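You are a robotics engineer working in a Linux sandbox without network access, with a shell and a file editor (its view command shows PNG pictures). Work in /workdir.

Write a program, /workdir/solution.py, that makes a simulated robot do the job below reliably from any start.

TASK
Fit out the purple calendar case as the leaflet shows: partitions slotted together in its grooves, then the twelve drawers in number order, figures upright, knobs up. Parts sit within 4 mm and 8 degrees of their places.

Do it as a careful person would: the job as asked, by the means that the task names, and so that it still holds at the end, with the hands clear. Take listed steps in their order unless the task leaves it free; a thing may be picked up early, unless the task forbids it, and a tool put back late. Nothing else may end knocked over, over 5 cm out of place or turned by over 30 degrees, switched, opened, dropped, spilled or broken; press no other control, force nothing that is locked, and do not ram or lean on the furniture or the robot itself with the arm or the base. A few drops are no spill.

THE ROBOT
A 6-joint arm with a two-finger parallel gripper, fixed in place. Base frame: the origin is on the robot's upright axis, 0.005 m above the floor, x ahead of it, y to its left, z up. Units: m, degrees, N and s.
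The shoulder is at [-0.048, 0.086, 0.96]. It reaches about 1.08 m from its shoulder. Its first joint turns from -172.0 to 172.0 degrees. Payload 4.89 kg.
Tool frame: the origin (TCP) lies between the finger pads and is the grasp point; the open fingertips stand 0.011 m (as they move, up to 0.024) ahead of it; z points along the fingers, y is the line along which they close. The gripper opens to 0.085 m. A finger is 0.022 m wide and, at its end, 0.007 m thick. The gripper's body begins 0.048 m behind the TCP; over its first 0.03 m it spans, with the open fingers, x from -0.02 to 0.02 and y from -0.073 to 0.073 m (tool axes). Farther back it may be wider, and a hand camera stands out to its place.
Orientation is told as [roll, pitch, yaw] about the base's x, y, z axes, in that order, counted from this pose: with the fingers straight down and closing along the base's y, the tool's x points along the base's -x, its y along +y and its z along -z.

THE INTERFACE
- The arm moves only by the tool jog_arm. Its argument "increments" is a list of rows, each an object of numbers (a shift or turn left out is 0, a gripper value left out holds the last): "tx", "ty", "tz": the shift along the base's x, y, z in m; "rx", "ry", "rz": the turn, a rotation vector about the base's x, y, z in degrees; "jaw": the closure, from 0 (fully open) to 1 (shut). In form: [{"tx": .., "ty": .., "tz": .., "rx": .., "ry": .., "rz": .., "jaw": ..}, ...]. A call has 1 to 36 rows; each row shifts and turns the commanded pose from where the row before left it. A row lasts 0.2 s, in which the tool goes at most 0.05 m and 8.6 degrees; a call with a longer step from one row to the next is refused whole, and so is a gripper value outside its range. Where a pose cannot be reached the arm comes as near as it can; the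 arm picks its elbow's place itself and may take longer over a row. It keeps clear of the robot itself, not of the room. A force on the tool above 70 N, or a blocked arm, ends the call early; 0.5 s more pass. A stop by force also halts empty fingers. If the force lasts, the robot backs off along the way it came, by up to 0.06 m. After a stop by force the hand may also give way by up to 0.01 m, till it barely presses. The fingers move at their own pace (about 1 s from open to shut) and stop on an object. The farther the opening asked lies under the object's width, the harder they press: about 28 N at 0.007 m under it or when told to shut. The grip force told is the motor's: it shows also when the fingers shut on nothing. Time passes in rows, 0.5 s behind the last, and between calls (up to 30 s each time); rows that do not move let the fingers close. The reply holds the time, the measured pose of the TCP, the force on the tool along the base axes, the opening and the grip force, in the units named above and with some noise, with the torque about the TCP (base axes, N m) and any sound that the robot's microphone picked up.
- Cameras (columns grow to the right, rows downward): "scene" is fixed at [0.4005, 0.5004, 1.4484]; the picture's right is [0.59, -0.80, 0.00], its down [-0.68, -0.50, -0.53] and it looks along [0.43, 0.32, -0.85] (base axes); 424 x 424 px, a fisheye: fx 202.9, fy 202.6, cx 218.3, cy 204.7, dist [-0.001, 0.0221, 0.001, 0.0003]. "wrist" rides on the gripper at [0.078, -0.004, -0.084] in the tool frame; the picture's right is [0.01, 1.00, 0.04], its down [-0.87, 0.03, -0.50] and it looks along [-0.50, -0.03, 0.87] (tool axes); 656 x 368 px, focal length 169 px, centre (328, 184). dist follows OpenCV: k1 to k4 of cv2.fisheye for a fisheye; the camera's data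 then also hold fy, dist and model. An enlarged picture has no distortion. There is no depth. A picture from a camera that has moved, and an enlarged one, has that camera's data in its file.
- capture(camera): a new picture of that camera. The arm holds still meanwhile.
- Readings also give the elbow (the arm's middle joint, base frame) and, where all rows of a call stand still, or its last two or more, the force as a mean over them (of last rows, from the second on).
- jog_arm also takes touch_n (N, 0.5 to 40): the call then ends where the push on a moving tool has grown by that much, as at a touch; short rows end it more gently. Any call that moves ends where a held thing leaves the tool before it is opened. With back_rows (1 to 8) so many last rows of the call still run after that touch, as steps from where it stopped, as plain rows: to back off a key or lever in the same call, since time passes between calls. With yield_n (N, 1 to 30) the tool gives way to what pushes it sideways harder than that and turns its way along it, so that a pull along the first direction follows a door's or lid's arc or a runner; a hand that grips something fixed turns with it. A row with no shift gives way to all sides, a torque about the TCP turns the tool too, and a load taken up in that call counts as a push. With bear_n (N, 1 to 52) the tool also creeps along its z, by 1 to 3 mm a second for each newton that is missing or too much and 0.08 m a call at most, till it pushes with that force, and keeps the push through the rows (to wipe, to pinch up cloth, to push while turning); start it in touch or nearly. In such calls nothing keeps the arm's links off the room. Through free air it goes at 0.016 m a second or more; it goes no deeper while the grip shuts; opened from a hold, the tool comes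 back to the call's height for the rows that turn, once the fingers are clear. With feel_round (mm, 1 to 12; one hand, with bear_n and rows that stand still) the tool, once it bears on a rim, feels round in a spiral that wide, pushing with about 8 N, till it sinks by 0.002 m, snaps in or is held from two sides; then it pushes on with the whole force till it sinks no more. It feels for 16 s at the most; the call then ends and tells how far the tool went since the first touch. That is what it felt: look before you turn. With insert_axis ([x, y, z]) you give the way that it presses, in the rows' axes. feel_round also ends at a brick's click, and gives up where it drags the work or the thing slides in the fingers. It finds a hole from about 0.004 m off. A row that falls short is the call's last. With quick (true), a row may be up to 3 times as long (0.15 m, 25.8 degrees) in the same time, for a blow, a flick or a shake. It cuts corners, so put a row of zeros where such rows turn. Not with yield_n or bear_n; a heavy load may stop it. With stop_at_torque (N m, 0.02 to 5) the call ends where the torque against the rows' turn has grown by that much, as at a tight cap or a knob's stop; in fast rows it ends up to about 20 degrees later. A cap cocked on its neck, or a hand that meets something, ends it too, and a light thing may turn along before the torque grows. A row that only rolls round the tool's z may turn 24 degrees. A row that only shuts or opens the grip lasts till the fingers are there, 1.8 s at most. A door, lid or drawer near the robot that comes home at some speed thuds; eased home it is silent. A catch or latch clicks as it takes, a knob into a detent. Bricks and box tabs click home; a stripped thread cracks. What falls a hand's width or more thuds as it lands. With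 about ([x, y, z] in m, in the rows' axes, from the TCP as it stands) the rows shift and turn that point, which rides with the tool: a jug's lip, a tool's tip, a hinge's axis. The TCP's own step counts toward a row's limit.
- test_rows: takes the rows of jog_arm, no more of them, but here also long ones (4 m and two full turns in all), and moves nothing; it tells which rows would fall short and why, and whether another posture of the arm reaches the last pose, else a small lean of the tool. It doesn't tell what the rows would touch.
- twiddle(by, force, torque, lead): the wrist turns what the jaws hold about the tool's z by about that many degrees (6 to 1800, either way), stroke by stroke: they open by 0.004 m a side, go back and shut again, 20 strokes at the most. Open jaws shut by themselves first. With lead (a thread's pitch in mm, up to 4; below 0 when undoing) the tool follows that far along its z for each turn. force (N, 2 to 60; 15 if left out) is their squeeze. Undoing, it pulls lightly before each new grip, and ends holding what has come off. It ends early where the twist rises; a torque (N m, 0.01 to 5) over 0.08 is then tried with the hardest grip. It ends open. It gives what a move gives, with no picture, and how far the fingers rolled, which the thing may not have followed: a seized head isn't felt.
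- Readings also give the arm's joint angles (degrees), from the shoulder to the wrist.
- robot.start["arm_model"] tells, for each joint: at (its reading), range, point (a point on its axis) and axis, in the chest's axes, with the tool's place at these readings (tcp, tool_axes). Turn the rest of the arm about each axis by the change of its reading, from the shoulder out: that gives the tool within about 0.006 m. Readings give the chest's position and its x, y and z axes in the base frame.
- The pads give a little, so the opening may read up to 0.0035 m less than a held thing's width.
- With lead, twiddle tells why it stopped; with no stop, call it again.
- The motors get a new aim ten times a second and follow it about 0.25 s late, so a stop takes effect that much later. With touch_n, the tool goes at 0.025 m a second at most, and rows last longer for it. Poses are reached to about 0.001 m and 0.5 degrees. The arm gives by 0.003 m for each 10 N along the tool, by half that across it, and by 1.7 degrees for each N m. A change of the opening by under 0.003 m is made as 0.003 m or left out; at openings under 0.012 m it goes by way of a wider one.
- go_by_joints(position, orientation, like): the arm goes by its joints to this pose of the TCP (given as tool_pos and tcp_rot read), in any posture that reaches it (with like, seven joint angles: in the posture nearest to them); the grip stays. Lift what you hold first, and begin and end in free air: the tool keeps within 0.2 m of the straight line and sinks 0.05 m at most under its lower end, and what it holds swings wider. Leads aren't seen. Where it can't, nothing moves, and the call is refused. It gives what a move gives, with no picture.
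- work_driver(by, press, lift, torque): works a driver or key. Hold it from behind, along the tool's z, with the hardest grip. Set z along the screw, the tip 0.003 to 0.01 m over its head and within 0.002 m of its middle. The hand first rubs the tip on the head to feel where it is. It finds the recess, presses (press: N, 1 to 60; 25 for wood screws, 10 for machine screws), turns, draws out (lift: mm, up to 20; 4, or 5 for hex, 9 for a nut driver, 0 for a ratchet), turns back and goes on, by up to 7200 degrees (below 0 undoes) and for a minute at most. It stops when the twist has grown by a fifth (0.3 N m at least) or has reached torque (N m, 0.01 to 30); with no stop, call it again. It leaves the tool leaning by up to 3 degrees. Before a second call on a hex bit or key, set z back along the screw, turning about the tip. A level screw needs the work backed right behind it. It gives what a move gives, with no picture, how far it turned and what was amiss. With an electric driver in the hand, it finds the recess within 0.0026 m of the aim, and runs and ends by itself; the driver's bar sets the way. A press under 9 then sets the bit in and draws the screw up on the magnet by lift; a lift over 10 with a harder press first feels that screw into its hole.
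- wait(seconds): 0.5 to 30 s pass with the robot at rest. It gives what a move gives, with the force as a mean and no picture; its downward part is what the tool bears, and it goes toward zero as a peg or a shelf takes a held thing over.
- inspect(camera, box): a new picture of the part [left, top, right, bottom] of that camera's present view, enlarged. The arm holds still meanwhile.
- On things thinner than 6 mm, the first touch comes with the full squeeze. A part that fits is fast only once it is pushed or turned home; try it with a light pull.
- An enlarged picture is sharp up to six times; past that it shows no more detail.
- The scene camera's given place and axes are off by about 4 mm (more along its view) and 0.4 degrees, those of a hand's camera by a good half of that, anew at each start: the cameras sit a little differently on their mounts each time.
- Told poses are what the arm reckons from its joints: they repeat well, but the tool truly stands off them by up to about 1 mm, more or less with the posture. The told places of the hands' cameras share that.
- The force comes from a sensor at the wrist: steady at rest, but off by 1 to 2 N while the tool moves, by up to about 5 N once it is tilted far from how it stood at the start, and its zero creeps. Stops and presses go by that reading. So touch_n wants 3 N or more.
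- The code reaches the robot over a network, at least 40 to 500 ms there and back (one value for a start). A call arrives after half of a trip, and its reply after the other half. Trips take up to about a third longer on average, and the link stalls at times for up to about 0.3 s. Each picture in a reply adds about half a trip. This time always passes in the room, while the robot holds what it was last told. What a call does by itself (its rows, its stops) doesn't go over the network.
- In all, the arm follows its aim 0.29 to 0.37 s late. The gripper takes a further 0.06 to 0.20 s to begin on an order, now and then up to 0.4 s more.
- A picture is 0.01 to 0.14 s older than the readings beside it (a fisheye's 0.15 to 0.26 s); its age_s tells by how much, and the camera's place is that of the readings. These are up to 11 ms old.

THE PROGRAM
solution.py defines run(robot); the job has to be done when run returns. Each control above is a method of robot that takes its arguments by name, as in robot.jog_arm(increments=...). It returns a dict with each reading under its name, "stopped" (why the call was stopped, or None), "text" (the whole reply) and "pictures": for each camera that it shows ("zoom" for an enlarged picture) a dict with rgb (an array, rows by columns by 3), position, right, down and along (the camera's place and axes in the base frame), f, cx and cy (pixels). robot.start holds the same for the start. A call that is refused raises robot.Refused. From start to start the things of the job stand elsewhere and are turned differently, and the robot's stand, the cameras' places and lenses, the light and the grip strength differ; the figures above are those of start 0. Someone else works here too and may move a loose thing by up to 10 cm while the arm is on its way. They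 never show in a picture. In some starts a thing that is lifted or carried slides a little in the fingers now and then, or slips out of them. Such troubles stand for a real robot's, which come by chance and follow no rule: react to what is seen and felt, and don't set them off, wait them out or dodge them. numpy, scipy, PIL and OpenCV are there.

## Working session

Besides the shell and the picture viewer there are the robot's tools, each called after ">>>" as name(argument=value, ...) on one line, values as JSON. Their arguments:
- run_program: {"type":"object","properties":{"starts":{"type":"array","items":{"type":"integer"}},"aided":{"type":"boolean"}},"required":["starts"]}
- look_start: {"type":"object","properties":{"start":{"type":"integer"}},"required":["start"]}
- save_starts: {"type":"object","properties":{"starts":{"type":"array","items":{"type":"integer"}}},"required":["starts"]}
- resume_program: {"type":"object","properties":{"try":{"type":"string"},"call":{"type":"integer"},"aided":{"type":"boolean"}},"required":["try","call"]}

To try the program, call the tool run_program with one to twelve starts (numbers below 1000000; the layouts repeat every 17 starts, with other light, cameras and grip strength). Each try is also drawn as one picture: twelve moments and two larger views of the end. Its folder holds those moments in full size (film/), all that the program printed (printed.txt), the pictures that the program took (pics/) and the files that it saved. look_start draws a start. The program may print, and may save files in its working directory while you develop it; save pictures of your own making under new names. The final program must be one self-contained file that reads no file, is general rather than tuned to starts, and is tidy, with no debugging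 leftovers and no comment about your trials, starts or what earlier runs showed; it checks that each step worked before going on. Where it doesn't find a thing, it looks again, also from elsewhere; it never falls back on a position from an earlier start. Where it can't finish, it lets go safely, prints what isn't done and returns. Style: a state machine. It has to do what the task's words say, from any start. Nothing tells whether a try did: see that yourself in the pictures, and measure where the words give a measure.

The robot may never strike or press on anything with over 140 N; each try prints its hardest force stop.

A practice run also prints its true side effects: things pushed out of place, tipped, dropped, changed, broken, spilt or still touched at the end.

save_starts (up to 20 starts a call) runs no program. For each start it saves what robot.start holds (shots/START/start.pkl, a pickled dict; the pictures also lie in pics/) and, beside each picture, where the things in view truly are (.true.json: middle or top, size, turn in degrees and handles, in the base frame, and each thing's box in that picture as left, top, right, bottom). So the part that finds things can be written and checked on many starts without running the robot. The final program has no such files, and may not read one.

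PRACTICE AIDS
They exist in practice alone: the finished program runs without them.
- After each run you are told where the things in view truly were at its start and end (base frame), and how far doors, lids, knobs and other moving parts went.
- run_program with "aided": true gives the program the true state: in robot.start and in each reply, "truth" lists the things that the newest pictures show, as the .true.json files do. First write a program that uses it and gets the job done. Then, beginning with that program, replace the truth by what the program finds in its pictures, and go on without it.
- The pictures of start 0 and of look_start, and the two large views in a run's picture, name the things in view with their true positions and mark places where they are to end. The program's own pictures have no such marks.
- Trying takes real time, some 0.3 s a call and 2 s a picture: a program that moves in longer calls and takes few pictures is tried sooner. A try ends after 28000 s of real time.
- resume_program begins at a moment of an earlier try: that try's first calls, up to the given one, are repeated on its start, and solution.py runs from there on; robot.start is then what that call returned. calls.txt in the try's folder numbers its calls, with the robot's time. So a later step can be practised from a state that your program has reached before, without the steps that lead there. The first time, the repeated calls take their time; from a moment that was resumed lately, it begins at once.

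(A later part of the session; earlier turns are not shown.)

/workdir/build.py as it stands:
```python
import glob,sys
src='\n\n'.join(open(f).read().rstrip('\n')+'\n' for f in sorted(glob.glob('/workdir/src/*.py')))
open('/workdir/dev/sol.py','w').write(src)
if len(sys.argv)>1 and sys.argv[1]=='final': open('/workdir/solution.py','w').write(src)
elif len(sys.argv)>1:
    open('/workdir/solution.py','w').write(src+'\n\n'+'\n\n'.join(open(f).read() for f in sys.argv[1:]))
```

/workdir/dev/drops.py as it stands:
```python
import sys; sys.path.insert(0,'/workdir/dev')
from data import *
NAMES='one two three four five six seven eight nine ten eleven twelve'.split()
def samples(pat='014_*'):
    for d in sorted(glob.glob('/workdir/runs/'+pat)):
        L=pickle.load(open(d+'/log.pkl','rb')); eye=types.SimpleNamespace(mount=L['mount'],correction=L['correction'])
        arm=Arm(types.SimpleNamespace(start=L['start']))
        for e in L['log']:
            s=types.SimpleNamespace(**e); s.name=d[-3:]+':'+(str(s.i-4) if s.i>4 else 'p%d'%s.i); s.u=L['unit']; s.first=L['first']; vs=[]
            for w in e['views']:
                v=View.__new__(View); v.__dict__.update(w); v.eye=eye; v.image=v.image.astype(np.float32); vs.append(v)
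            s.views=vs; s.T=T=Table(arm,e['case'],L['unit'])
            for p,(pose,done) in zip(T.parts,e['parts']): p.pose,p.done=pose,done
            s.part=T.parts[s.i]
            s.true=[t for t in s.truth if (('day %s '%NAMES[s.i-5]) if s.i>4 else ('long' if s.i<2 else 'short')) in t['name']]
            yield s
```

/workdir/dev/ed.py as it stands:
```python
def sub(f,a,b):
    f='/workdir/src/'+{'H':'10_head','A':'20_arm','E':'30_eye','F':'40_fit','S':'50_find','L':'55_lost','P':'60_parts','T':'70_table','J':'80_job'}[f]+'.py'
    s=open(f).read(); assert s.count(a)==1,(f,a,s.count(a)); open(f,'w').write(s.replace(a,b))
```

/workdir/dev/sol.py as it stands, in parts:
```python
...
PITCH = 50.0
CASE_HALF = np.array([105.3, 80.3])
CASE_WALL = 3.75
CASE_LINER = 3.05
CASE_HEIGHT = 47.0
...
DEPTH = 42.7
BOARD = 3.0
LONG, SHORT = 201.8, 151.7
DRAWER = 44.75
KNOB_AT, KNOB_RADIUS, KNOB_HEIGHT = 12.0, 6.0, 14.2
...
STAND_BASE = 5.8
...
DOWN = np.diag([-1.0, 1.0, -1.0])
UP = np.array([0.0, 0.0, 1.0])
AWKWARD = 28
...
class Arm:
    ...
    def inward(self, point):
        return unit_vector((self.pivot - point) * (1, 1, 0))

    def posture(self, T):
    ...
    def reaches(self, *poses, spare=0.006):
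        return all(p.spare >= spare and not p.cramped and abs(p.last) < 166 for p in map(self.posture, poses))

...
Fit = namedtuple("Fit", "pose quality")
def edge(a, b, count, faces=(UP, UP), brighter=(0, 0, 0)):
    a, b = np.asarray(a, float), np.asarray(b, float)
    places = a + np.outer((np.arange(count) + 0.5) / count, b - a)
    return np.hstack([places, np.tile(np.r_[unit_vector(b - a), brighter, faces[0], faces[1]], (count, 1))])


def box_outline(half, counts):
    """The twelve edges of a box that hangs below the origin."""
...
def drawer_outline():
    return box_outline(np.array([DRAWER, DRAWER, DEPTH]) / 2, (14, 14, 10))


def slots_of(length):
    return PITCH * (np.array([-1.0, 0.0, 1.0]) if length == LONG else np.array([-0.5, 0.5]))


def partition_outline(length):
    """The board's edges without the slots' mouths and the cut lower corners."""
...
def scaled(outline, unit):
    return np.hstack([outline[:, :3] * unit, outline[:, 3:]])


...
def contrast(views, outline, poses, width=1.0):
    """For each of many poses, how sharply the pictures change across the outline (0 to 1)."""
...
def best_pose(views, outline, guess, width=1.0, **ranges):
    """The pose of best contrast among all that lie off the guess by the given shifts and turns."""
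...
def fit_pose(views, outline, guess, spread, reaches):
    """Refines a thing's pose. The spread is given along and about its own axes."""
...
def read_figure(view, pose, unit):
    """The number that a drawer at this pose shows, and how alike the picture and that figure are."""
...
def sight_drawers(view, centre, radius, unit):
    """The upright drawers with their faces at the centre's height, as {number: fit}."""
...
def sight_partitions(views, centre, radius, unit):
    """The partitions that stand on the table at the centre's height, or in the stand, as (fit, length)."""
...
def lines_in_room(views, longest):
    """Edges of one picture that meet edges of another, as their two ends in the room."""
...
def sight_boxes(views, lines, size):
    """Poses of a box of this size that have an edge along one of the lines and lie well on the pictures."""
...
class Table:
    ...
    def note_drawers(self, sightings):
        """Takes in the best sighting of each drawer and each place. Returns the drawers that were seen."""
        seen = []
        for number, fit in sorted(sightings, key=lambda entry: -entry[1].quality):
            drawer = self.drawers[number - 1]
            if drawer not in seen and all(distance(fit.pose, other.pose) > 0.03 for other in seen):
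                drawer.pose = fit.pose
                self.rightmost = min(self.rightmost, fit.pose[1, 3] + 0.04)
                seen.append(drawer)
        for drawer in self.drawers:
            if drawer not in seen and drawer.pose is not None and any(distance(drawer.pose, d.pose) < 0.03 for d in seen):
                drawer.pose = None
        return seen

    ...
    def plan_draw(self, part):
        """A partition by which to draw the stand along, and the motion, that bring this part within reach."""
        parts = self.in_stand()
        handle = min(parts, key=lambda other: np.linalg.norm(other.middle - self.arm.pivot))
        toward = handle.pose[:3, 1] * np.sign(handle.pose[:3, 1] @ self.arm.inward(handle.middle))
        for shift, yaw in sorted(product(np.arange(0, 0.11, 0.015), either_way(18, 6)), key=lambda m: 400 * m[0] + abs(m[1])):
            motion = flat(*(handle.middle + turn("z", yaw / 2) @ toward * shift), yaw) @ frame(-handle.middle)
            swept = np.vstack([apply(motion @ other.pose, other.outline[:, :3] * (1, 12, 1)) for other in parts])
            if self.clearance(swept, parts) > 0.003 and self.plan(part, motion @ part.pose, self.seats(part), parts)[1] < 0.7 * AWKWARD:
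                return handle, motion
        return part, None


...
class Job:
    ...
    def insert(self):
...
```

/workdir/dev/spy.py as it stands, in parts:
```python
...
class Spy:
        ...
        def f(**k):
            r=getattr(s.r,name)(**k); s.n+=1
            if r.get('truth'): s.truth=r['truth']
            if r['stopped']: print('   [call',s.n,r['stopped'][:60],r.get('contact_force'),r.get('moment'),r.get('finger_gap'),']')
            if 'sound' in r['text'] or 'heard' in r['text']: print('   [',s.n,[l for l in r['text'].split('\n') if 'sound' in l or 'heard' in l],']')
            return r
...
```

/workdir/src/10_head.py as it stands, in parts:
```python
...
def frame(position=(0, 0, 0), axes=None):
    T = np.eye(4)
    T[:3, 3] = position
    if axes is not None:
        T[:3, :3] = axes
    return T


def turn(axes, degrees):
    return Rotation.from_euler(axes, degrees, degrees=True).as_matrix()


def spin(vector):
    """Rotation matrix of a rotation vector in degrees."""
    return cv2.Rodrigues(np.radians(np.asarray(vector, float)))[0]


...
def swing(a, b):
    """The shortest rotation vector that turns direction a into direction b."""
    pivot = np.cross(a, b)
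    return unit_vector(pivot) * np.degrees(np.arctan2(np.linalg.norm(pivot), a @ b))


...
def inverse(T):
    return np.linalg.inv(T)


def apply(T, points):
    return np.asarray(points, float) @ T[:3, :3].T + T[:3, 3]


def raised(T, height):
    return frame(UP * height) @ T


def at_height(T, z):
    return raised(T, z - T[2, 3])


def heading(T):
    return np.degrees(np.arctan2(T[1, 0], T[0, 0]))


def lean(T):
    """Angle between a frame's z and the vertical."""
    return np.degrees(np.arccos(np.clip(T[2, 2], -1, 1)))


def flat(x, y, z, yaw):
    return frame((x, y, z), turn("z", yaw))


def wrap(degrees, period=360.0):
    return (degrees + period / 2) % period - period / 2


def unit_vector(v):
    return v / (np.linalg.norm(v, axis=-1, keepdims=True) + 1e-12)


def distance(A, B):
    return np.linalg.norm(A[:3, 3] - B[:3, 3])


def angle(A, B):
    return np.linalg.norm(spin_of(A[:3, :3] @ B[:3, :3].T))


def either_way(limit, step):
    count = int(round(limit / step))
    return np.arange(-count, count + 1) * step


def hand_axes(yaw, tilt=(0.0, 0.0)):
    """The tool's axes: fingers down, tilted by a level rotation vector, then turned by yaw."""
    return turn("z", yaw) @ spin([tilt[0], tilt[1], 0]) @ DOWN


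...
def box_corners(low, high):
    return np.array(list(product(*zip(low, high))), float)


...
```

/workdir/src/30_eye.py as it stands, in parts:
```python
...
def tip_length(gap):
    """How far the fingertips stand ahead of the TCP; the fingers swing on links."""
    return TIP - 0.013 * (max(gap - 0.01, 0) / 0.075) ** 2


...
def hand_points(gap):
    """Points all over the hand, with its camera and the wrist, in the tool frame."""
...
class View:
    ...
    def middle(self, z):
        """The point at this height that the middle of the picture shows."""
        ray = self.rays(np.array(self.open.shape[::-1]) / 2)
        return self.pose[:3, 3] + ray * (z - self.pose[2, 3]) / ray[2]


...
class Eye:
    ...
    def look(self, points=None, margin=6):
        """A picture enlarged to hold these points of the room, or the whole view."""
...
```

View /tmp/a.png

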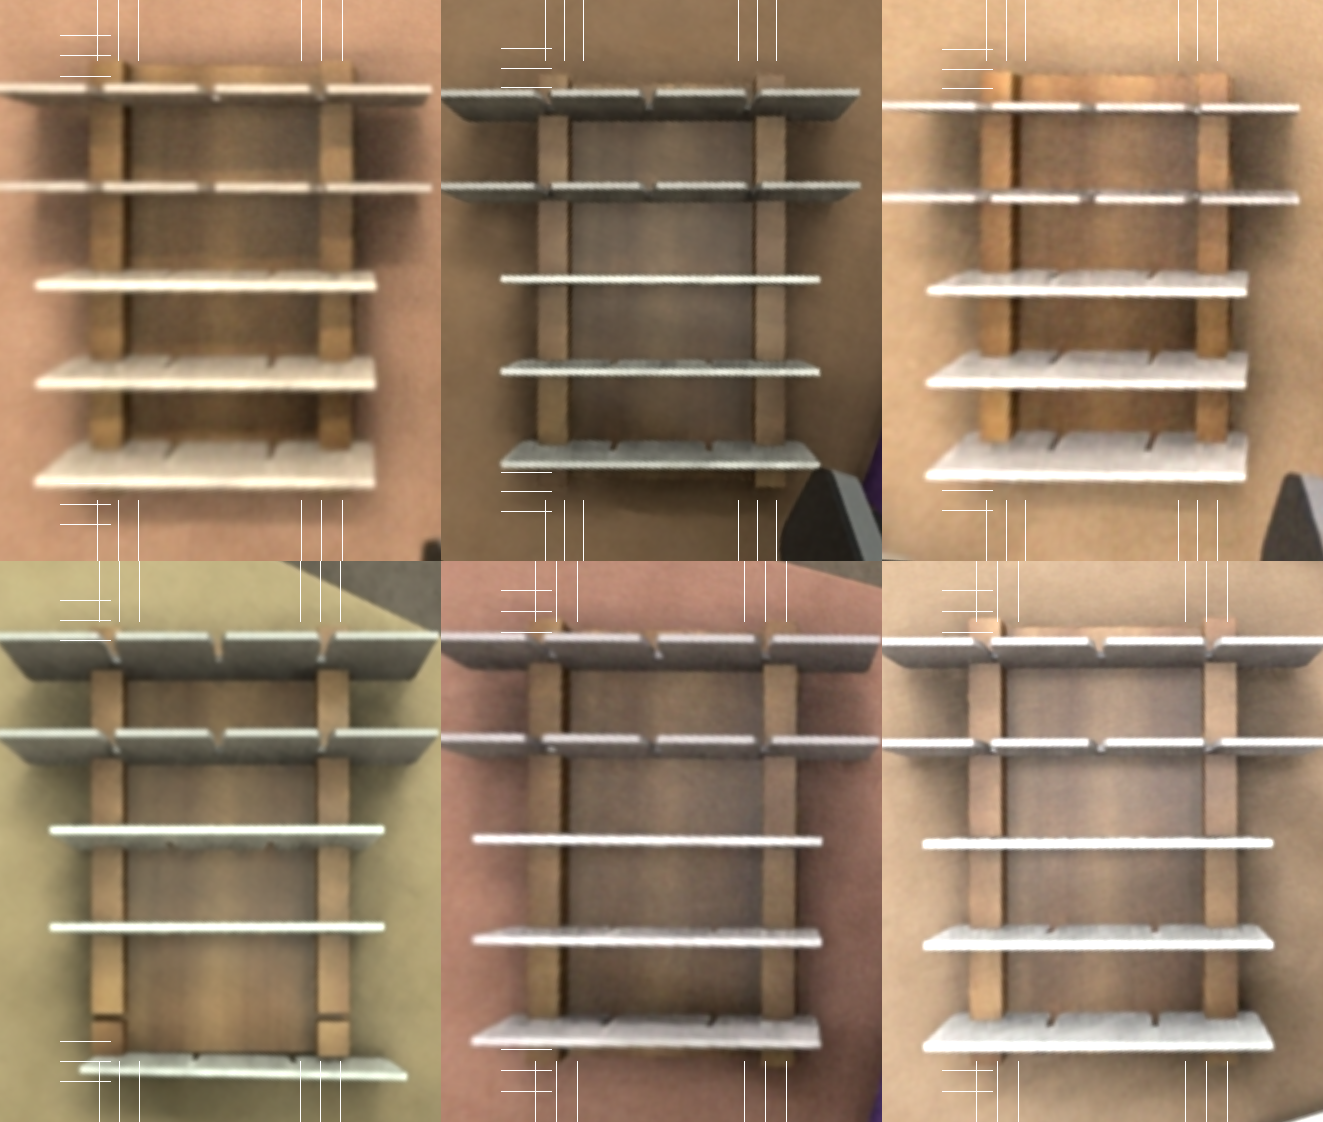

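```bash
cd /workdir && cp -r src /tmp/src_v1 && cat > src/60_parts.py <<'E'
# ---------------------------------------------------------------- the parts

# A way to take a part, in the part's frame: the tool's pose once it holds the part, the opening to come
# with, the width that the fingers should then find, how unsafe it is, whether the part can be seated by
# it, and the poses that the open fingers go through, if they have to lift an edge before they shut.
Grip = namedtuple("Grip", "tool gap width cost firm scoop", defaults=(False, ()))


def tips_at(point, axes, gap=0.0):
    return frame(point, axes) @ frame((0, 0, -tip_length(gap)))


def turned_about(point, axes):
    return frame(point, axes) @ frame(-np.asarray(point))


def tint(colours):
    shade = np.log(colours + 5)
    return shade - shade.mean(-1, keepdims=True)


class Part:
    """A part's frame lies in the middle of its top. Its seats are given in the case's frame."""

    def __init__(self, name, size, outline, seats, unit):
        self.name, self.seats, self.unit = name, seats, unit
        self.size = np.array([*size, DEPTH]) * unit
        self.centre = -UP * self.size / 2
        self.outline = scaled(outline, unit)
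        self.boxes = [box_corners(-self.size / 2, self.size / 2) + self.centre]
        self.skin, self.normals = box_skin(self.size / 2)
        self.pose = None        # None while it is lost
        self.home = None        # where it was first seen
        self.near = None        # where to look for it
        self.tint = None
        self.done = False

    @property
    def corners(self):
        return np.vstack(self.boxes)

    def put(self, pose):
        self.pose, self.near = pose, apply(pose, self.centre)
        self.home = self.near if self.home is None else self.home

    def tints(self, views, pose):
        """The tints on the faces that the part would turn to the camera at this pose."""
        found = []
        for view in views:
            colours, shown = view.colours(apply(pose, self.skin))
            found.append(tint(colours[shown & ((view.seen_from(pose, self.skin) * self.normals).sum(1) > 0.25)]))
        return np.vstack(found)

    def recognise(self, views, guess):
        """Fits the part's box, turns it the way that its marks show, and tells how like the part it looks."""
        outline = box_outline(self.size / 2, np.int32(self.size / 0.004 + 1))
        fit = fit_pose(views, outline, guess, [0.004] * 3 + [4] * 3, [0.003, 0.002, 0.001])
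        tints = self.tints(views, fit.pose)
        if fit.quality < 0.6 or len(tints) < 50:
            return Fit(fit.pose, 0.0)
        alike = np.abs(tints - (np.median(tints, axis=0) if self.tint is None else self.tint)).max(1) < 0.1
        poses = [fit.pose @ turned_about(self.centre, axes) for axes in self.symmetries]
        marks = [self.marks(views, pose) for pose in poses]
        pose = fit_pose(views, self.outline, poses[np.argmax(marks)], [0.002] * 3 + [2] * 3, [0.002, 0.001]).pose
        return Fit(self.at_rest(pose), fit.quality * contrast(views, outline, fit.pose) * alike.mean() + max(marks) / 3)


class Partition(Part):
    standoff = 0.07
    elbow_room = -0.001
    symmetries = np.eye(3), turn("x", 180)

    def __init__(self, length, offset, unit):
        seat = flat(0, offset * unit, 0, 0) if length == LONG else flat(offset * unit, 0, 0, 90)
        super().__init__("a long partition" if length == LONG else "a short partition", (length, BOARD),
                         partition_outline(length), [seat, seat @ flat(0, 0, 0, 180)], unit)
        self.length = length
        self.grips = [*self.face_grips(), *self.scooping_grips(), *self.edge_grips()]

    def face_grips(self):
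        """By its faces, from the top edge; best near the middle, beside the slot."""
        for yaw, tilt in product((0, 180), range(-25, 41, 5)):
            axes = hand_axes(yaw, (0, tilt))
            best = 0.015 * np.sign(axes[0, 0]) * (self.length == LONG)
            for x, depth in product(either_way(self.size[0] / 2 - 0.01, 0.015), (0.018, 0.01)):
                firm = depth > 0.015 and abs(x - best) < (0.001 if self.length == LONG else 0.035)
                if firm or tilt % 20 == 0:
                    cost = max(0, -0.2 * tilt) + 400 * abs(x - best) + 25 * (depth < 0.015)
                    yield Grip(tips_at((x, 0, -depth), axes), 0.022 if firm else 0.016, self.size[1], cost, firm)

    def scooping_grips(self):
        """The same for a board that leans or lies: one finger goes under the top edge and raises it."""
        gap = 0.038
        for x, yaw, tilt, side, rise in product(either_way(0.03, 0.015), (0, 180), (-20, 0, 20), (-1, 1), (20, 35, 45)):
            def rolled(degrees):
                return turned_about(2 * self.centre, turn("x", side * degrees))

            tool = tips_at((x, 0, -0.018), hand_axes(yaw, (0, tilt)))
            wide = frame(axes=turn("x", side * rise)) @ frame((0, side * (self.size[1] - gap) / 2, -0.002)) @ tool
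            scoop = [frame(rolled(degrees)[:3, 3]) @ wide for degrees in (-6, rise / 3, rise - 14)]
            yield Grip(tool, gap, self.size[1], 15 + rise / 3 + 400 * abs(x) + abs(tilt) / 2, False, scoop)

    def edge_grips(self):
        """Across its height, for a board that lies."""
        for x, yaw, side, beyond, tilt in product(either_way(self.size[0] / 2 - 0.02, 0.018), (0, 180), (-90, 90),
                                                  (0.005, 0.0012), ((0, 0), (0, -20), (0, 20), (-12, 0), (12, 0))):
            tool = tips_at((x, 0, -self.size[1] / 2 - beyond), hand_axes(yaw, tilt), self.size[2])
            cost = 300 * abs(x) + abs(tilt[0]) + 10 * (beyond < 0.004)
            yield Grip(frame(self.centre, turn("x", side)) @ tool, self.size[2] + 0.014, self.size[2], cost)

    def rests(self, table):
        """Places to take it anew from: standing across the case, else lying across it."""
        places = [table.case @ flat(x * self.unit, 0, 0, yaw + skew)
                  for x, yaw, skew in product(either_way(30, 5), (90, 270), (-25, 0, 25))]
        crossings = [(place, apply(inverse(table.case) @ place, ((-PITCH / 2 * self.unit, 0, 0), (PITCH / 2 * self.unit, 0, 0)))) for place in places]
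        return ([raised(place, self.size[2]) for place, at in crossings if np.abs(wrap(at[:, 0] / self.unit, PITCH)).min() > 9],
                [raised(place, self.size[1] / 2) @ frame(axes=turn("x", side)) @ frame(-self.centre)
                 for place in places for side in (-90, 90)])

    def marks(self, views, pose):
        """How well its slots show."""
        top, faces = (-4 if self.length == LONG else 20 - DEPTH), ((0, 1, 0), (0, -1, 0))
        sides = [edge((x + side, 0, top), (x + side, 0, top - 16), 8, faces)
                 for x in slots_of(self.length) for side in (-0.6 * BOARD, 0.6 * BOARD)]
        return contrast(views, scaled(np.vstack(sides), self.unit), pose)

    def at_rest(self, pose):
        """A board that only leans a little in its slot is taken as upright over its foot."""
        if lean(pose) > 8 or abs(pose[2, 0]) > 0.025:
            return pose
        return flat(*apply(pose, 1.4 * self.centre)[:2], pose[2, 3], heading(pose))

    def refit(self, view, pose):
        """Seen edge on, the top shows the board's place along and across it, and its heading."""
        if lean(pose) > 0.1:
            return fit_pose([view], self.outline, pose, [0.0003] * 3 + [0.2] * 3, [0.002, 0.001])
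        top = self.outline[self.outline[:, 2] == 0]
        pose = best_pose([view], top, pose, 2.0, y=either_way(0.008, 0.0004), rz=either_way(4, 0.4))
        pose = best_pose([view], top, pose, 2.0, x=either_way(0.006, 0.0003))
        return fit_pose([view], top, pose, [0.002, 0.001, 0.0003, 0.01, 0.01, 1], [0.001, 0.0005])

    def gripped(self, hold):
        """The fingers set the board square between them."""
        axes = spin(swing(hold[:3, 1], np.array([0, np.sign(hold[1, 1]), 0]))) @ hold[:3, :3]
        return frame(hold[:3, 3] * (1, 0, 1), axes)

    def refit_held(self, view, pose):
        top = self.outline[self.outline[:, 2] == 0]
        top[:, 6:9] = 0
        return fit_pose([view], top, pose, [1e-6, 0.001, 1e-6, 0.001, 0.001, 1], [0.001, 0.0005])

    def slide_seen(self, eye, pose):
        """How far along its length the held board is off this pose, by where its top's colour ends."""
        side = np.sign(pose[:3, 0] @ eye.arm.pose[:3, 0])
        offsets = either_way(0.018, 0.0001)
        line = apply(pose, np.outer(side * (self.size[0] / 2 + offsets), (1, 0, 0)))
        colours, shown = eye.look(line).colours(line)
        shade = cv2.GaussianBlur(np.log(colours[shown] + 12), (1, 7), 0)
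        change = np.linalg.norm(shade[12:] - shade[:-12], axis=1)
        if change.max(initial=0) < 0.2:
            raise Trouble(f"the end of {self.name} isn't in view")
        first = np.argmax(change > 0.2)
        return side * offsets[shown][first + change[first:first + 14].argmax() + 6]


class Drawer(Part):
    standoff = 0.045
    elbow_room = 0.008
    symmetries = Rotation.create_group("O").as_matrix()

    def __init__(self, number, unit):
        row, column = divmod(number - 1, 4)
        seat = frame(np.array([column - 1.5, 1 - row, 0]) * PITCH * unit)
        super().__init__(f"drawer {number}", (DRAWER, DRAWER), drawer_outline(), [seat], unit)
        self.number = number
        self.knob = np.array([0, KNOB_AT, 0.6 * KNOB_HEIGHT]) * unit
        self.boxes.append(box_corners((-KNOB_RADIUS, KNOB_AT - KNOB_RADIUS, 0),
                                      (KNOB_RADIUS, KNOB_AT + KNOB_RADIUS, KNOB_HEIGHT)) * unit)
        self.grips = [*self.knob_grips(), *self.body_grips()]

    def knob_grips(self):
        """By its knob, from any side."""
        for yaw, tilt in product(range(0, 360, 15), (-90, -75, -60, -50, -40, -30, -20, -10, 0, 15, 30, 40, 50, 75, 90)):
            tool = tips_at((0, self.knob[1], 0.002 + 0.011 * np.sin(np.radians(abs(tilt)))), hand_axes(yaw, (0, tilt)))
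            if box_distance(apply(tool, hand_points(0.034)), np.eye(4), self.boxes[0]) > 0:
                yield Grip(tool, 0.034, 2 * KNOB_RADIUS * self.unit, abs(tilt) / 10, -30 <= tilt <= 15)

    def body_grips(self):
        """Across its body, clear of the knob."""
        for axis, around, yaw in product(range(3), range(0, 360, 15), (0, 180)):
            closing = np.eye(3)[axis]
            axes = spin(closing * around) @ spin(swing(np.eye(3)[1], closing)) @ hand_axes(yaw)
            tool = tips_at(self.centre - 0.007 * axes[:, 2], axes, self.size[axis])
            if axis != 2 or axes[1, 2] > 0.4:
                yield Grip(tool, self.size[axis] + 0.016, self.size[axis], (30, 50, 40)[axis])

    def rests(self, table):
        """Places to take it anew from, where drawers have stood: upright, else on a side."""
        places = [flat(*drawer.home[:2], table.z, yaw) for drawer in table.drawers if drawer.home is not None
                  for yaw in range(0, 360, 30)]
        sides = [frame(UP * self.size[0] / 2, turn("zx", (roll, 90))) @ frame(-self.centre) for roll in (0, 90, 180, 270)]
        return [raised(place, self.size[2]) for place in places], [place @ side for place in places[::2] for side in sides]

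    def marks(self, views, pose):
        """How well its knob and its figure show; below zero where they are missed."""
        gold = [0.0]
        for view in views:
            sight = self.knob + np.outer(np.arange(0, 0.06, 0.002), view.seen_from(pose, self.knob))
            colours, shown = view.colours(apply(pose, self.knob + box_corners([-0.002] * 3, [0.002] * 3)))
            if shown.all() and box_distance(sight, np.eye(4), self.boxes[0]) > 0.001:
                gold.append(np.clip(np.median(-1.5 * tint(colours)[:, 2]) - 0.6, -0.2, 0.4))
        if max(gold) == 0:
            return sum(gold) / len(views)
        number, likeness = max((read_figure(view, pose, self.unit) for view in views), key=lambda read: read[1])
        return max(gold) + np.mean(gold) + (likeness > 0.65) * (0.5 if number == self.number else 0.0)

    def at_rest(self, pose):
        return pose if lean(pose) > 2 else flat(*pose[:3, 3], heading(pose))

    def refit(self, view, pose):
        if lean(pose) > 0.1:
            return fit_pose([view], self.outline, pose, [0.001] * 3 + [0.5] * 3, [0.002, 0.001, 0.0005])
        shifts = either_way(0.008, 0.001)
        pose = best_pose([view], self.outline, pose, 3.0, x=shifts, y=shifts, rz=either_way(6, 2))
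        return fit_pose([view], self.outline, pose, [0.005, 0.005, 0.002, 0.01, 0.01, 3], [0.002, 0.002, 0.001, 0.0005])

    def gripped(self, hold):
        """The fingers bring the knob to their middle."""
        return frame((0, -apply(hold, self.knob)[1], 0)) @ hold

    def refit_held(self, view, pose):
        return fit_pose([view], self.outline, pose, [0.003] * 3 + [4] * 3, [0.004, 0.002, 0.001, 0.0005])
E
cat > src/70_table.py <<'E'
# ---------------------------------------------------------------- what stands on the table

Plan = namedtuple("Plan", "grip target cost")


def awkwardness(tools):
    """A cost for each of a stack of tool poses, for being turned and tilted."""
    axes = tools[..., :3, :3] @ DOWN
    twist = np.arctan2(axes[..., 1, 0] - axes[..., 0, 1], axes[..., 0, 0] + axes[..., 1, 1])
    tilt = np.degrees(np.arccos(axes[..., 2, 2].clip(-1, 1)))
    return np.where(tilt < 62, twist ** 2 + (tilt / 8) ** 2, np.inf)


class Table:
    """The case, the stand and the parts as last seen, and the room that they leave the hand."""

    def __init__(self, arm, case, unit):
        self.arm, self.case, self.unit = arm, case, unit
        self.z = case[2, 3] - CASE_HEIGHT * unit
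        self.box = box_corners(np.r_[-CASE_HALF, -CASE_HEIGHT], np.r_[CASE_HALF, 0]) * unit
        sides = [(self.box[self.box @ out > 0], out) for out in np.vstack([np.eye(3)[:2], -np.eye(3)[:2]])]
        self.walls = [np.vstack([side, side - out * (CASE_WALL + CASE_LINER) * unit]) for side, out in sides]
        self.partitions = ([Partition(LONG, offset, unit) for offset in slots_of(SHORT)]
                           + [Partition(SHORT, offset, unit) for offset in slots_of(LONG)])
        self.drawers = [Drawer(number, unit) for number in range(1, 13)]
        self.parts = self.partitions + self.drawers
        self.stand = None
        self.misses = []        # tool poses at which a grip has failed

    @property
    def rim(self):
        return apply(self.case, self.box[1::2])

    @property
    def overhead(self):
        return self.case[2, 3] + KNOB_HEIGHT * self.unit + 0.012

    @property
    def known_ground(self):
        """Points of the table where things of the job have stood; the room between them is free."""
        return np.vstack([self.rim] + [point for part in self.parts for point in (part.home, part.near)
                                       if point is not None])

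    def in_free_room(self, point, margin):
        hull = cv2.convexHull(np.float32(np.vstack([self.known_ground, self.arm.pivot])[:, :2]))
        return cv2.pointPolygonTest(hull, (float(point[0]), float(point[1])), True) > -margin

    def over_case(self, point):
        return (np.abs(apply(inverse(self.case), point)[:2]) < CASE_HALF * self.unit + 0.004).all()

    def seats(self, part):
        return [self.case @ seat for seat in part.seats]

    def height_in_seat(self, part):
        """How far a part stands out of its seat; None if it isn't in there."""
        for seat in self.seats(part):
            offset = apply(inverse(seat), part.pose[:3, 3])
            if np.abs(offset[:2]).max() < 0.003 and offset[2] < 0.6 * part.size[2] and angle(part.pose, seat) < 6:
                return offset[2]
        return None

    def in_stand(self):
        return [part for part in self.partitions if not part.done and part.pose is not None and lean(part.pose) < 1
                and abs(part.pose[2, 3] - self.z - (DEPTH + STAND_BASE) * self.unit) < STAND_BASE * self.unit / 2
                and not self.over_case(part.near)]

    def solids(self, leaving_out):
        """Everything but these parts, as boxes: (pose, corners)."""
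        boxes = [(self.case, wall) for wall in self.walls]
        if self.stand is not None:
            boxes += [(self.stand, box_corners(*STAND_RAIL) * (side, 1, 1) * self.unit) for side in (-1, 1)]
        return boxes + [(self.seats(part)[0] if part.done else part.pose, box) for part in self.parts
                        if part.pose is not None and part not in leaving_out for box in part.boxes]

    def clearance(self, points, leaving_out):
        points = points[points[:, 2] < self.overhead]
        return min(box_distance(points, pose, box) for pose, box in self.solids(leaving_out))

    # ------------------------------------------------------------ taking in what is seen

    def upright_drawers(self, view):
        """The drawers that stand on the table, as (number, fit)."""
        found = sight_drawers(view, view.middle(self.z + DEPTH * self.unit), 0.3, self.unit)
        return [(number, fit) for number, fit in found.items() if not self.over_case(fit.pose[:3, 3])]

    def note_drawers(self, sightings):
        """Takes in the best sighting of each drawer and each place."""
        seen = []
        for number, fit in sorted(sightings, key=lambda entry: -entry[1].quality):
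            drawer = self.drawers[number - 1]
            there = [other for other in self.drawers if other.pose is not None and distance(fit.pose, other.pose) < 0.03]
            if not drawer.done and not set(seen) & {drawer, *there}:
                for other in there:
                    other.pose = None
                drawer.put(drawer.at_rest(fit.pose))
                seen.append(drawer)

    def loose_partitions(self, views, centre, radius):
        found = sight_partitions(views, np.r_[centre[:2], self.z], radius, self.unit)
        return [(fit.pose, length) for fit, length in found if not self.over_case(fit.pose[:3, 3])]

    def note_partitions(self, views, centre):
        """Takes in the standing partitions, the farthest from the robot first. Returns their poses."""
        found = self.loose_partitions(views, centre, 0.25)
        for kind in (LONG, SHORT):
            parts = [part for part in self.partitions if part.length == kind and not part.done]
            poses = [pose for pose, length in found if length == kind][:len(parts)]
            for part in parts:
                part.pose = None
            for part, pose in zip(parts, sorted(poses, key=lambda T: -np.hypot(*T[:2, 3]))):
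                part.put(part.at_rest(pose))
        poses = [part.pose for part in self.partitions if part.pose is not None and not part.done]
        if len(poses) == len(self.partitions):
            self.stand = at_height(min(poses, key=lambda T: sum(distance(T, other) for other in poses)), self.z)
        return poses

    def note_part(self, part, views, centre):
        """Takes in the part if the views show it, in whatever pose, apart from all that is known."""
        lines, solids = lines_in_room(views, part.size[0]), self.solids([part])
        lines = lines[(lines[..., 2].min(1) > self.z - 0.003) & (lines[..., 2].max(1) < self.z + 0.14)
                      & (np.linalg.norm(lines.mean(1) - centre, axis=1) < 0.2)]
        for pose, box in solids:
            lines = lines[beyond_box(lines, pose, box).max((1, 2)) > 0.003]
        fits = []
        for guess in sight_boxes(views, lines, part.size):
            core = apply(guess, part.centre + (part.skin - part.centre) * (0.5, 0.5, 0.3))
            inside = np.any([beyond_box(core, pose, box).max(1) < 0.002 for pose, box in solids], axis=0)
            if inside.mean() < 0.25:
                fits.append(part.recognise(views, guess))
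        fit = max(fits, key=lambda entry: entry.quality, default=Fit(None, 0.0))
        if fit.quality > 0.5:
            part.put(fit.pose)
        return fits

    # ------------------------------------------------------------ planning

    def admits(self, tools, gap, moving):
        """Whether the hand can come along its fingers to the first of these poses, go through them, and leave."""
        poses = [*tools, tools[0] @ frame((0, 0, -0.012)), tools[0] @ frame((0, 0, -0.03))]
        if not self.arm.reaches(*poses, raised(tools[-1], 0.08), tools[0] @ frame((0, 0, -0.07))):
            return False
        if self.arm.posture(tools[0]).forearm < self.z + 0.14 or not self.in_free_room(apply(tools[0], -0.2 * UP), 0.04):
            return False
        hands = (apply(tool, hand_points(gap)) for tool in poses)
        return all(hand[:, 2].min() > self.z - 0.0005 and self.clearance(hand, moving) > 0.0005 for hand in hands)

    def plan(self, part, pose, targets, grips, moving=(), suits=lambda target: True):
        """The handiest way to bring a part from this pose to one of the targets by one of the grips, or None."""
        if not targets or not grips:
            return None
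        tools, places, moving = np.array([grip.tool for grip in grips]), np.array(targets), [part, *moving]
        costs = (np.array([grip.cost for grip in grips]) + awkwardness(pose @ tools))[:, None]
        costs = costs + awkwardness(places @ tools[:, None])
        lengths = np.linalg.norm(places[:, :3, 3] - pose[:3, 3], axis=1)
        can_take = cache(lambda i: self.admits([pose @ T for T in grips[i].scoop or [tools[i]]], grips[i].gap, moving))
        can_stay = cache(lambda k: suits(targets[k]))
        order = np.argsort(costs + 40 * lengths, axis=None)[:np.isfinite(costs).sum()]
        for i, k in zip(*np.unravel_index(order, costs.shape)):
            if can_take(i) and self.admits([targets[k] @ tools[i]], grips[i].gap, moving) and can_stay(k):
                return Plan(grips[i], targets[k], costs[i, k])
        return None

    def plan_seating(self, part, pose, moving=()):
        """A board is seated only from upright, since the camera can't see how it is pitched in the hand."""
        if isinstance(part, Partition) and lean(pose) > 1:
            return None
        return self.plan(part, pose, self.seats(part), [grip for grip in part.grips if grip.firm], moving)

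    def plan_rest(self, part, pose, grips):
        """To a rest where it is upright, or else to one from which it can be brought to such a rest."""
        points = np.vstack([part.skin, part.corners])
        upright, lying = ([T for T in rests if self.clearance(apply(T, points), [part]) > part.elbow_room]
                          for rests in part.rests(self))
        return self.plan(part, pose, upright, grips) or self.plan(
            part, pose, lying, grips, suits=lambda rest: self.plan(part, rest, upright, part.grips))

    def plan_drag(self, part, again):
        """To slide a part into the open under the shut fingertips."""
        def room(shift):
            moved = apply(frame(shift) @ part.pose, part.skin)
            return (min(self.clearance(moved, [part]), 0.03) + min(self.clearance(moved - 0.7 * shift, [part]), 0)
                    + 0.2 * shift @ self.arm.inward(part.near) + self.in_free_room(part.near + shift, 0.02))

        shift = max((0.04 * turn("z", yaw + 25 * again)[0] for yaw in range(0, 360, 60 if again else 15)), key=room)
        rising = part.normals @ part.pose[2, :3]
        top = apply(part.pose, part.skin[rising == rising.max()].mean(0))
        grips = [Grip(inverse(part.pose) @ tips_at(top + 0.004 * UP, hand_axes(yaw, (0, tilt))), 0.0, 0.0, 0.0)
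                 for yaw, tilt in product(range(0, 360, 20), (0, -15, -30, -45))]
        return self.plan(part, part.pose, [frame(shift) @ part.pose], grips)

    def plan_draw(self, part):
        """A partition by which to draw the stand along, and the motion, that bring this part within reach."""
        parts = self.in_stand()
        handle = min(parts, key=lambda other: np.linalg.norm(other.near - self.arm.pivot))
        toward = handle.pose[:3, 1] * np.sign(handle.pose[:3, 1] @ self.arm.inward(handle.near))
        moves = sorted(product(np.arange(0, 0.11, 0.015), either_way(18, 6)), key=lambda m: 400 * m[0] + abs(m[1]))
        for shift, yaw in moves:
            motion = frame(turn("z", yaw / 2) @ toward * shift) @ turned_about(handle.near, turn("z", yaw))
            swept = np.vstack([apply(motion @ other.pose, other.outline[:, :3] * (1, 12, 1)) for other in parts])
            plan = self.clearance(swept[swept[:, 2] > self.z + 0.03], parts) > 0.003 and self.plan_seating(part, motion @ part.pose, parts)
            if plan and plan.cost < 0.6 * AWKWARD:
                return handle, motion
        return part, None
E
python3 - <<'E'
import sys; sys.path.insert(0,'/workdir/dev')
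from ed import sub
sub('H','STAND_BASE = 5.8\n','STAND_BASE = 5.8\nSTAND_RAIL = (49.0, -106.0, 0.0), (64.0, 106.0, 21.0)\n')
sub('H','''class Trouble''','''def box_skin(half):
    """Points on the faces of a box that hangs below the origin, and the faces' normals there."""
    points, normals = [], []
    for normal in np.vstack([np.eye(3), -np.eye(3)]):
        face = list(product(*([n * h] if n else either_way(max(h - 0.006, 0), 0.006) for n, h in zip(normal, half))))
        points, normals = points + face, normals + [normal] * len(face)
    return np.array(points) - UP * half, np.array(normals)


def beyond_box(points, pose, corners):
    """How far the points lie outside a box, along each of its axes."""
    return np.abs(apply(inverse(pose), points) - corners.mean(0)) - np.ptp(corners, axis=0) / 2


def box_distance(points, pose, corners):
    """How near the points come to a box; below zero inside it."""
    return beyond_box(points, pose, corners).max(1).min(initial=1.0)


class Trouble''')
sub('E','''    def project(self, points):''','''    def seen_from(self, pose, points):
        """The directions to the camera from points of a thing at this pose, in its frame."""
        return unit_vector(apply(inverse(pose), self.pose[:3, 3]) - points)

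    def project(self, points):''')
E
python3 build.py
python3 - <<'E'
s=open('/workdir/dev/drops.py').read()
s=s.replace("""            for p,(pose,done) in zip(T.parts,e['parts']): p.pose,p.done=pose,done
""","""            for p,f,(pose,done) in zip(T.parts,L['first'],e['parts']):
                if f is not None: p.put(p.at_rest(f))
                p.pose,p.done=pose,done
            P=L['first'][:5]; T.stand=at_height(min(P,key=lambda A:sum(distance(A,o) for o in P)),T.z)
""").replace("s.T=T=Table(arm,e['case'],L['unit'])","s.T=T=T0; T.case=e['case']").replace("        for e in L['log']:","        T0=Table(arm,L['log'][0]['case'],L['unit'])\n        for e in L['log']:")
open('/workdir/dev/drops.py','w').write(s)
E
cat > dev/t_lost.py <<'E'
import sys,time; sys.path.insert(0,'/workdir/dev')
from drops import *
known={}; res={}
for s in samples(sys.argv[1]):
    T,p=s.T,s.part
    for (r,i),P in known.items():
        if r==s.name[:3]: T.parts[i].pose=P
    t0=time.time(); p.pose=None; fits=T.note_part(p,s.views,s.centre); fits.sort(key=lambda f:-f.quality); P=fits[0].pose; known[s.name[:3],s.i]=P; res[s.name]=P
    second=next((f.quality for f in fits if np.linalg.norm(apply(P,p.centre)-apply(f.pose,p.centre))>0.03),0)
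    cen=apply(P,(p.corners.min(0)+p.corners.max(0))/2)
    t=min(s.true,key=lambda t:np.linalg.norm(cen-t['centre'])) if s.true else None
    tn=p.tints(s.views,P)
    print(s.name,'%.2f/%.2f'%(fits[0].quality,second),'m%.2f a%.2f'%(p.marks(s.views,P),(np.abs(tn-np.median(tn,axis=0)).max(1)<0.1).mean()),round(lean(P)),t and (t['tilt'],round(np.linalg.norm(cen-t['centre'])*1000,1).item()),'%.0fs'%(time.time()-t0),flush=True)
pickle.dump(res,open('/workdir/dev/res%s.pkl'%sys.argv[2],'wb'))
E
export OMP_NUM_THREADS=1 OPENBLAS_NUM_THREADS=1; (timeout 570 python3 dev/t_lost.py '014_*21[0-4]' 0 > /tmp/o0 2>&1 & timeout 570 python3 dev/t_lost.py '014_*[12][6-9]' 1 > /tmp/o1 2>&1; wait); cat /tmp/o0 /tmp/o1 | paste - - 
```

```text
210:4 0.97/0.44 m1.03 a0.92 0 (0, 0.7) 7s	210:5 0.87/0.36 m0.56 a1.00 90 (90, 0.5) 7s
210:6 0.94/0.29 m1.09 a0.94 6 (6, 0.7) 5s	210:7 1.05/0.33 m1.07 a0.96 90 (90, 0.6) 6s
210:8 0.73/0.00 m0.31 a1.00 90 (90, 0.5) 5s	210:9 0.73/0.61 m0.98 a0.78 0 (1, 0.9) 7s
210:10 0.87/0.33 m0.56 a0.97 90 (90, 0.7) 6s	210:11 0.43/0.36 m0.00 a0.78 64 None 7s
210:12 0.76/0.73 m0.51 a1.00 89 None 6s	211:2 0.70/0.42 m0.40 a0.85 90 (90, 0.6) 7s
211:3 1.08/0.35 m1.11 a0.98 90 (90, 0.3) 7s	211:4 0.98/0.41 m1.02 a0.94 0 (0, 0.6) 6s
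211:5 0.81/0.40 m0.00 a1.00 156 (155, 0.8) 7s	211:6 0.81/0.25 m0.51 a0.95 90 (90, 0.7) 5s
211:7 0.98/0.48 m0.88 a0.92 0 (0, 0.5) 7s	211:8 0.88/0.39 m0.91 a0.85 0 (0, 0.9) 8s
211:9 0.98/0.41 m0.92 a0.93 0 (1, 1.0) 8s	211:10 0.92/0.57 m0.83 a0.92 0 (0, 0.5) 8s
211:11 0.77/0.36 m0.18 a1.00 90 None 6s	211:12 0.88/0.00 m0.50 a0.99 90 None 5s
212:p1 0.89/0.56 m0.76 a1.00 89 (90, 0.9) 10s	212:p2 0.86/0.59 m0.81 a0.98 121 (121, 0.9) 8s
212:p3 0.95/0.54 m0.59 a0.99 0 (1, 0.6) 7s	212:p4 1.07/0.72 m0.85 a1.00 93 (94, 1.0) 7s
213:1 1.04/0.35 m1.16 a0.92 0 (0, 0.5) 8s	213:2 0.85/0.00 m0.63 a0.98 89 (90, 0.6) 5s
213:3 0.86/0.36 m0.67 a0.91 89 (90, 1.3) 7s	213:4 0.95/0.39 m1.23 a0.87 35 (36, 0.8) 7s
213:5 0.88/0.34 m0.60 a1.00 90 (90, 0.7) 8s	213:6 1.00/0.34 m1.22 a0.91 0 (0, 1.0) 7s
213:7 1.06/0.58 m1.13 a0.99 90 (90, 0.7) 5s	213:8 0.89/0.79 m0.67 a0.99 89 (114, 93.5) 5s
213:9 0.84/0.36 m0.70 a0.86 90 (90, 1.1) 7s	213:10 1.02/0.85 m1.22 a0.92 0 (0, 0.5) 7s
213:11 0.87/0.42 m0.60 a1.00 90 None 6s	213:12 1.05/0.42 m1.19 a0.90 0 None 7s
214:p2 0.81/0.58 m0.82 a0.99 119 (120, 1.0) 8s	214:p3 0.79/0.47 m0.63 a0.86 10 (10, 0.5) 7s
214:p4 0.96/0.69 m0.83 a0.95 89 (90, 0.8) 6s	216:5 1.01/0.29 m1.23 a0.91 0 (0, 1.3) 6s
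216:6 0.83/0.00 m0.63 a0.99 90 (90, 0.3) 5s	216:7 0.85/0.32 m1.19 a0.82 53 (57, 0.7) 7s
216:8 1.04/0.26 m1.17 a0.94 0 (0, 1.1) 6s	216:9 0.74/0.36 m1.15 a0.63 0 (0, 0.7) 6s
216:10 1.02/0.40 m1.17 a0.93 0 (0, 0.6) 6s	216:11 0.86/0.24 m1.15 a0.81 0 None 7s
217:3 0.89/0.49 m0.37 a1.00 90 (90, 1.2) 6s	217:4 0.95/0.32 m0.92 a0.93 0 (0, 1.0) 6s
217:5 1.05/0.39 m0.99 a0.93 0 (0, 1.5) 8s	217:6 1.00/0.38 m0.94 a0.93 0 (1, 1.5) 7s
217:7 1.02/0.32 m0.92 a0.92 0 (0, 0.4) 6s	217:8 1.00/0.38 m0.87 a0.94 0 (0, 0.3) 7s
217:9 0.98/0.00 m0.89 a0.92 0 (0, 1.1) 6s	217:10 0.98/0.31 m0.91 a0.91 0 (0, 0.9) 6s
217:11 0.97/0.00 m0.94 a0.91 0 None 6s	217:12 0.91/0.36 m1.07 a0.79 0 None 7s
218:2 1.07/0.00 m1.16 a0.92 0 (0, 1.0) 6s	218:3 1.09/0.36 m1.21 a0.95 0 (0, 0.7) 7s
218:4 1.04/0.44 m1.19 a0.94 0 (0, 1.1) 5s	218:5 1.01/0.40 m1.15 a0.89 0 (0, 1.4) 6s
218:6 1.01/0.35 m1.21 a0.92 45 (45, 1.0) 6s	218:7 0.96/0.37 m1.16 a0.94 31 (31, 0.3) 6s
218:8 0.94/0.00 m0.58 a1.00 90 (90, 1.0) 6s	218:9 0.99/0.00 m1.07 a0.91 0 (0, 0.5) 6s
218:10 1.05/0.42 m1.10 a0.93 0 (0, 1.0) 6s	218:11 0.91/0.38 m0.58 a1.00 89 None 6s
218:12 1.11/0.41 m1.22 a0.91 0 None 7s	219:p2 0.93/0.57 m0.62 a0.98 0 (0, 2.1) 9s
219:p3 0.96/0.44 m0.81 a1.00 89 (90, 1.5) 6s	219:p4 0.85/0.57 m0.73 a1.00 88 (90, 1.9) 6s
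```

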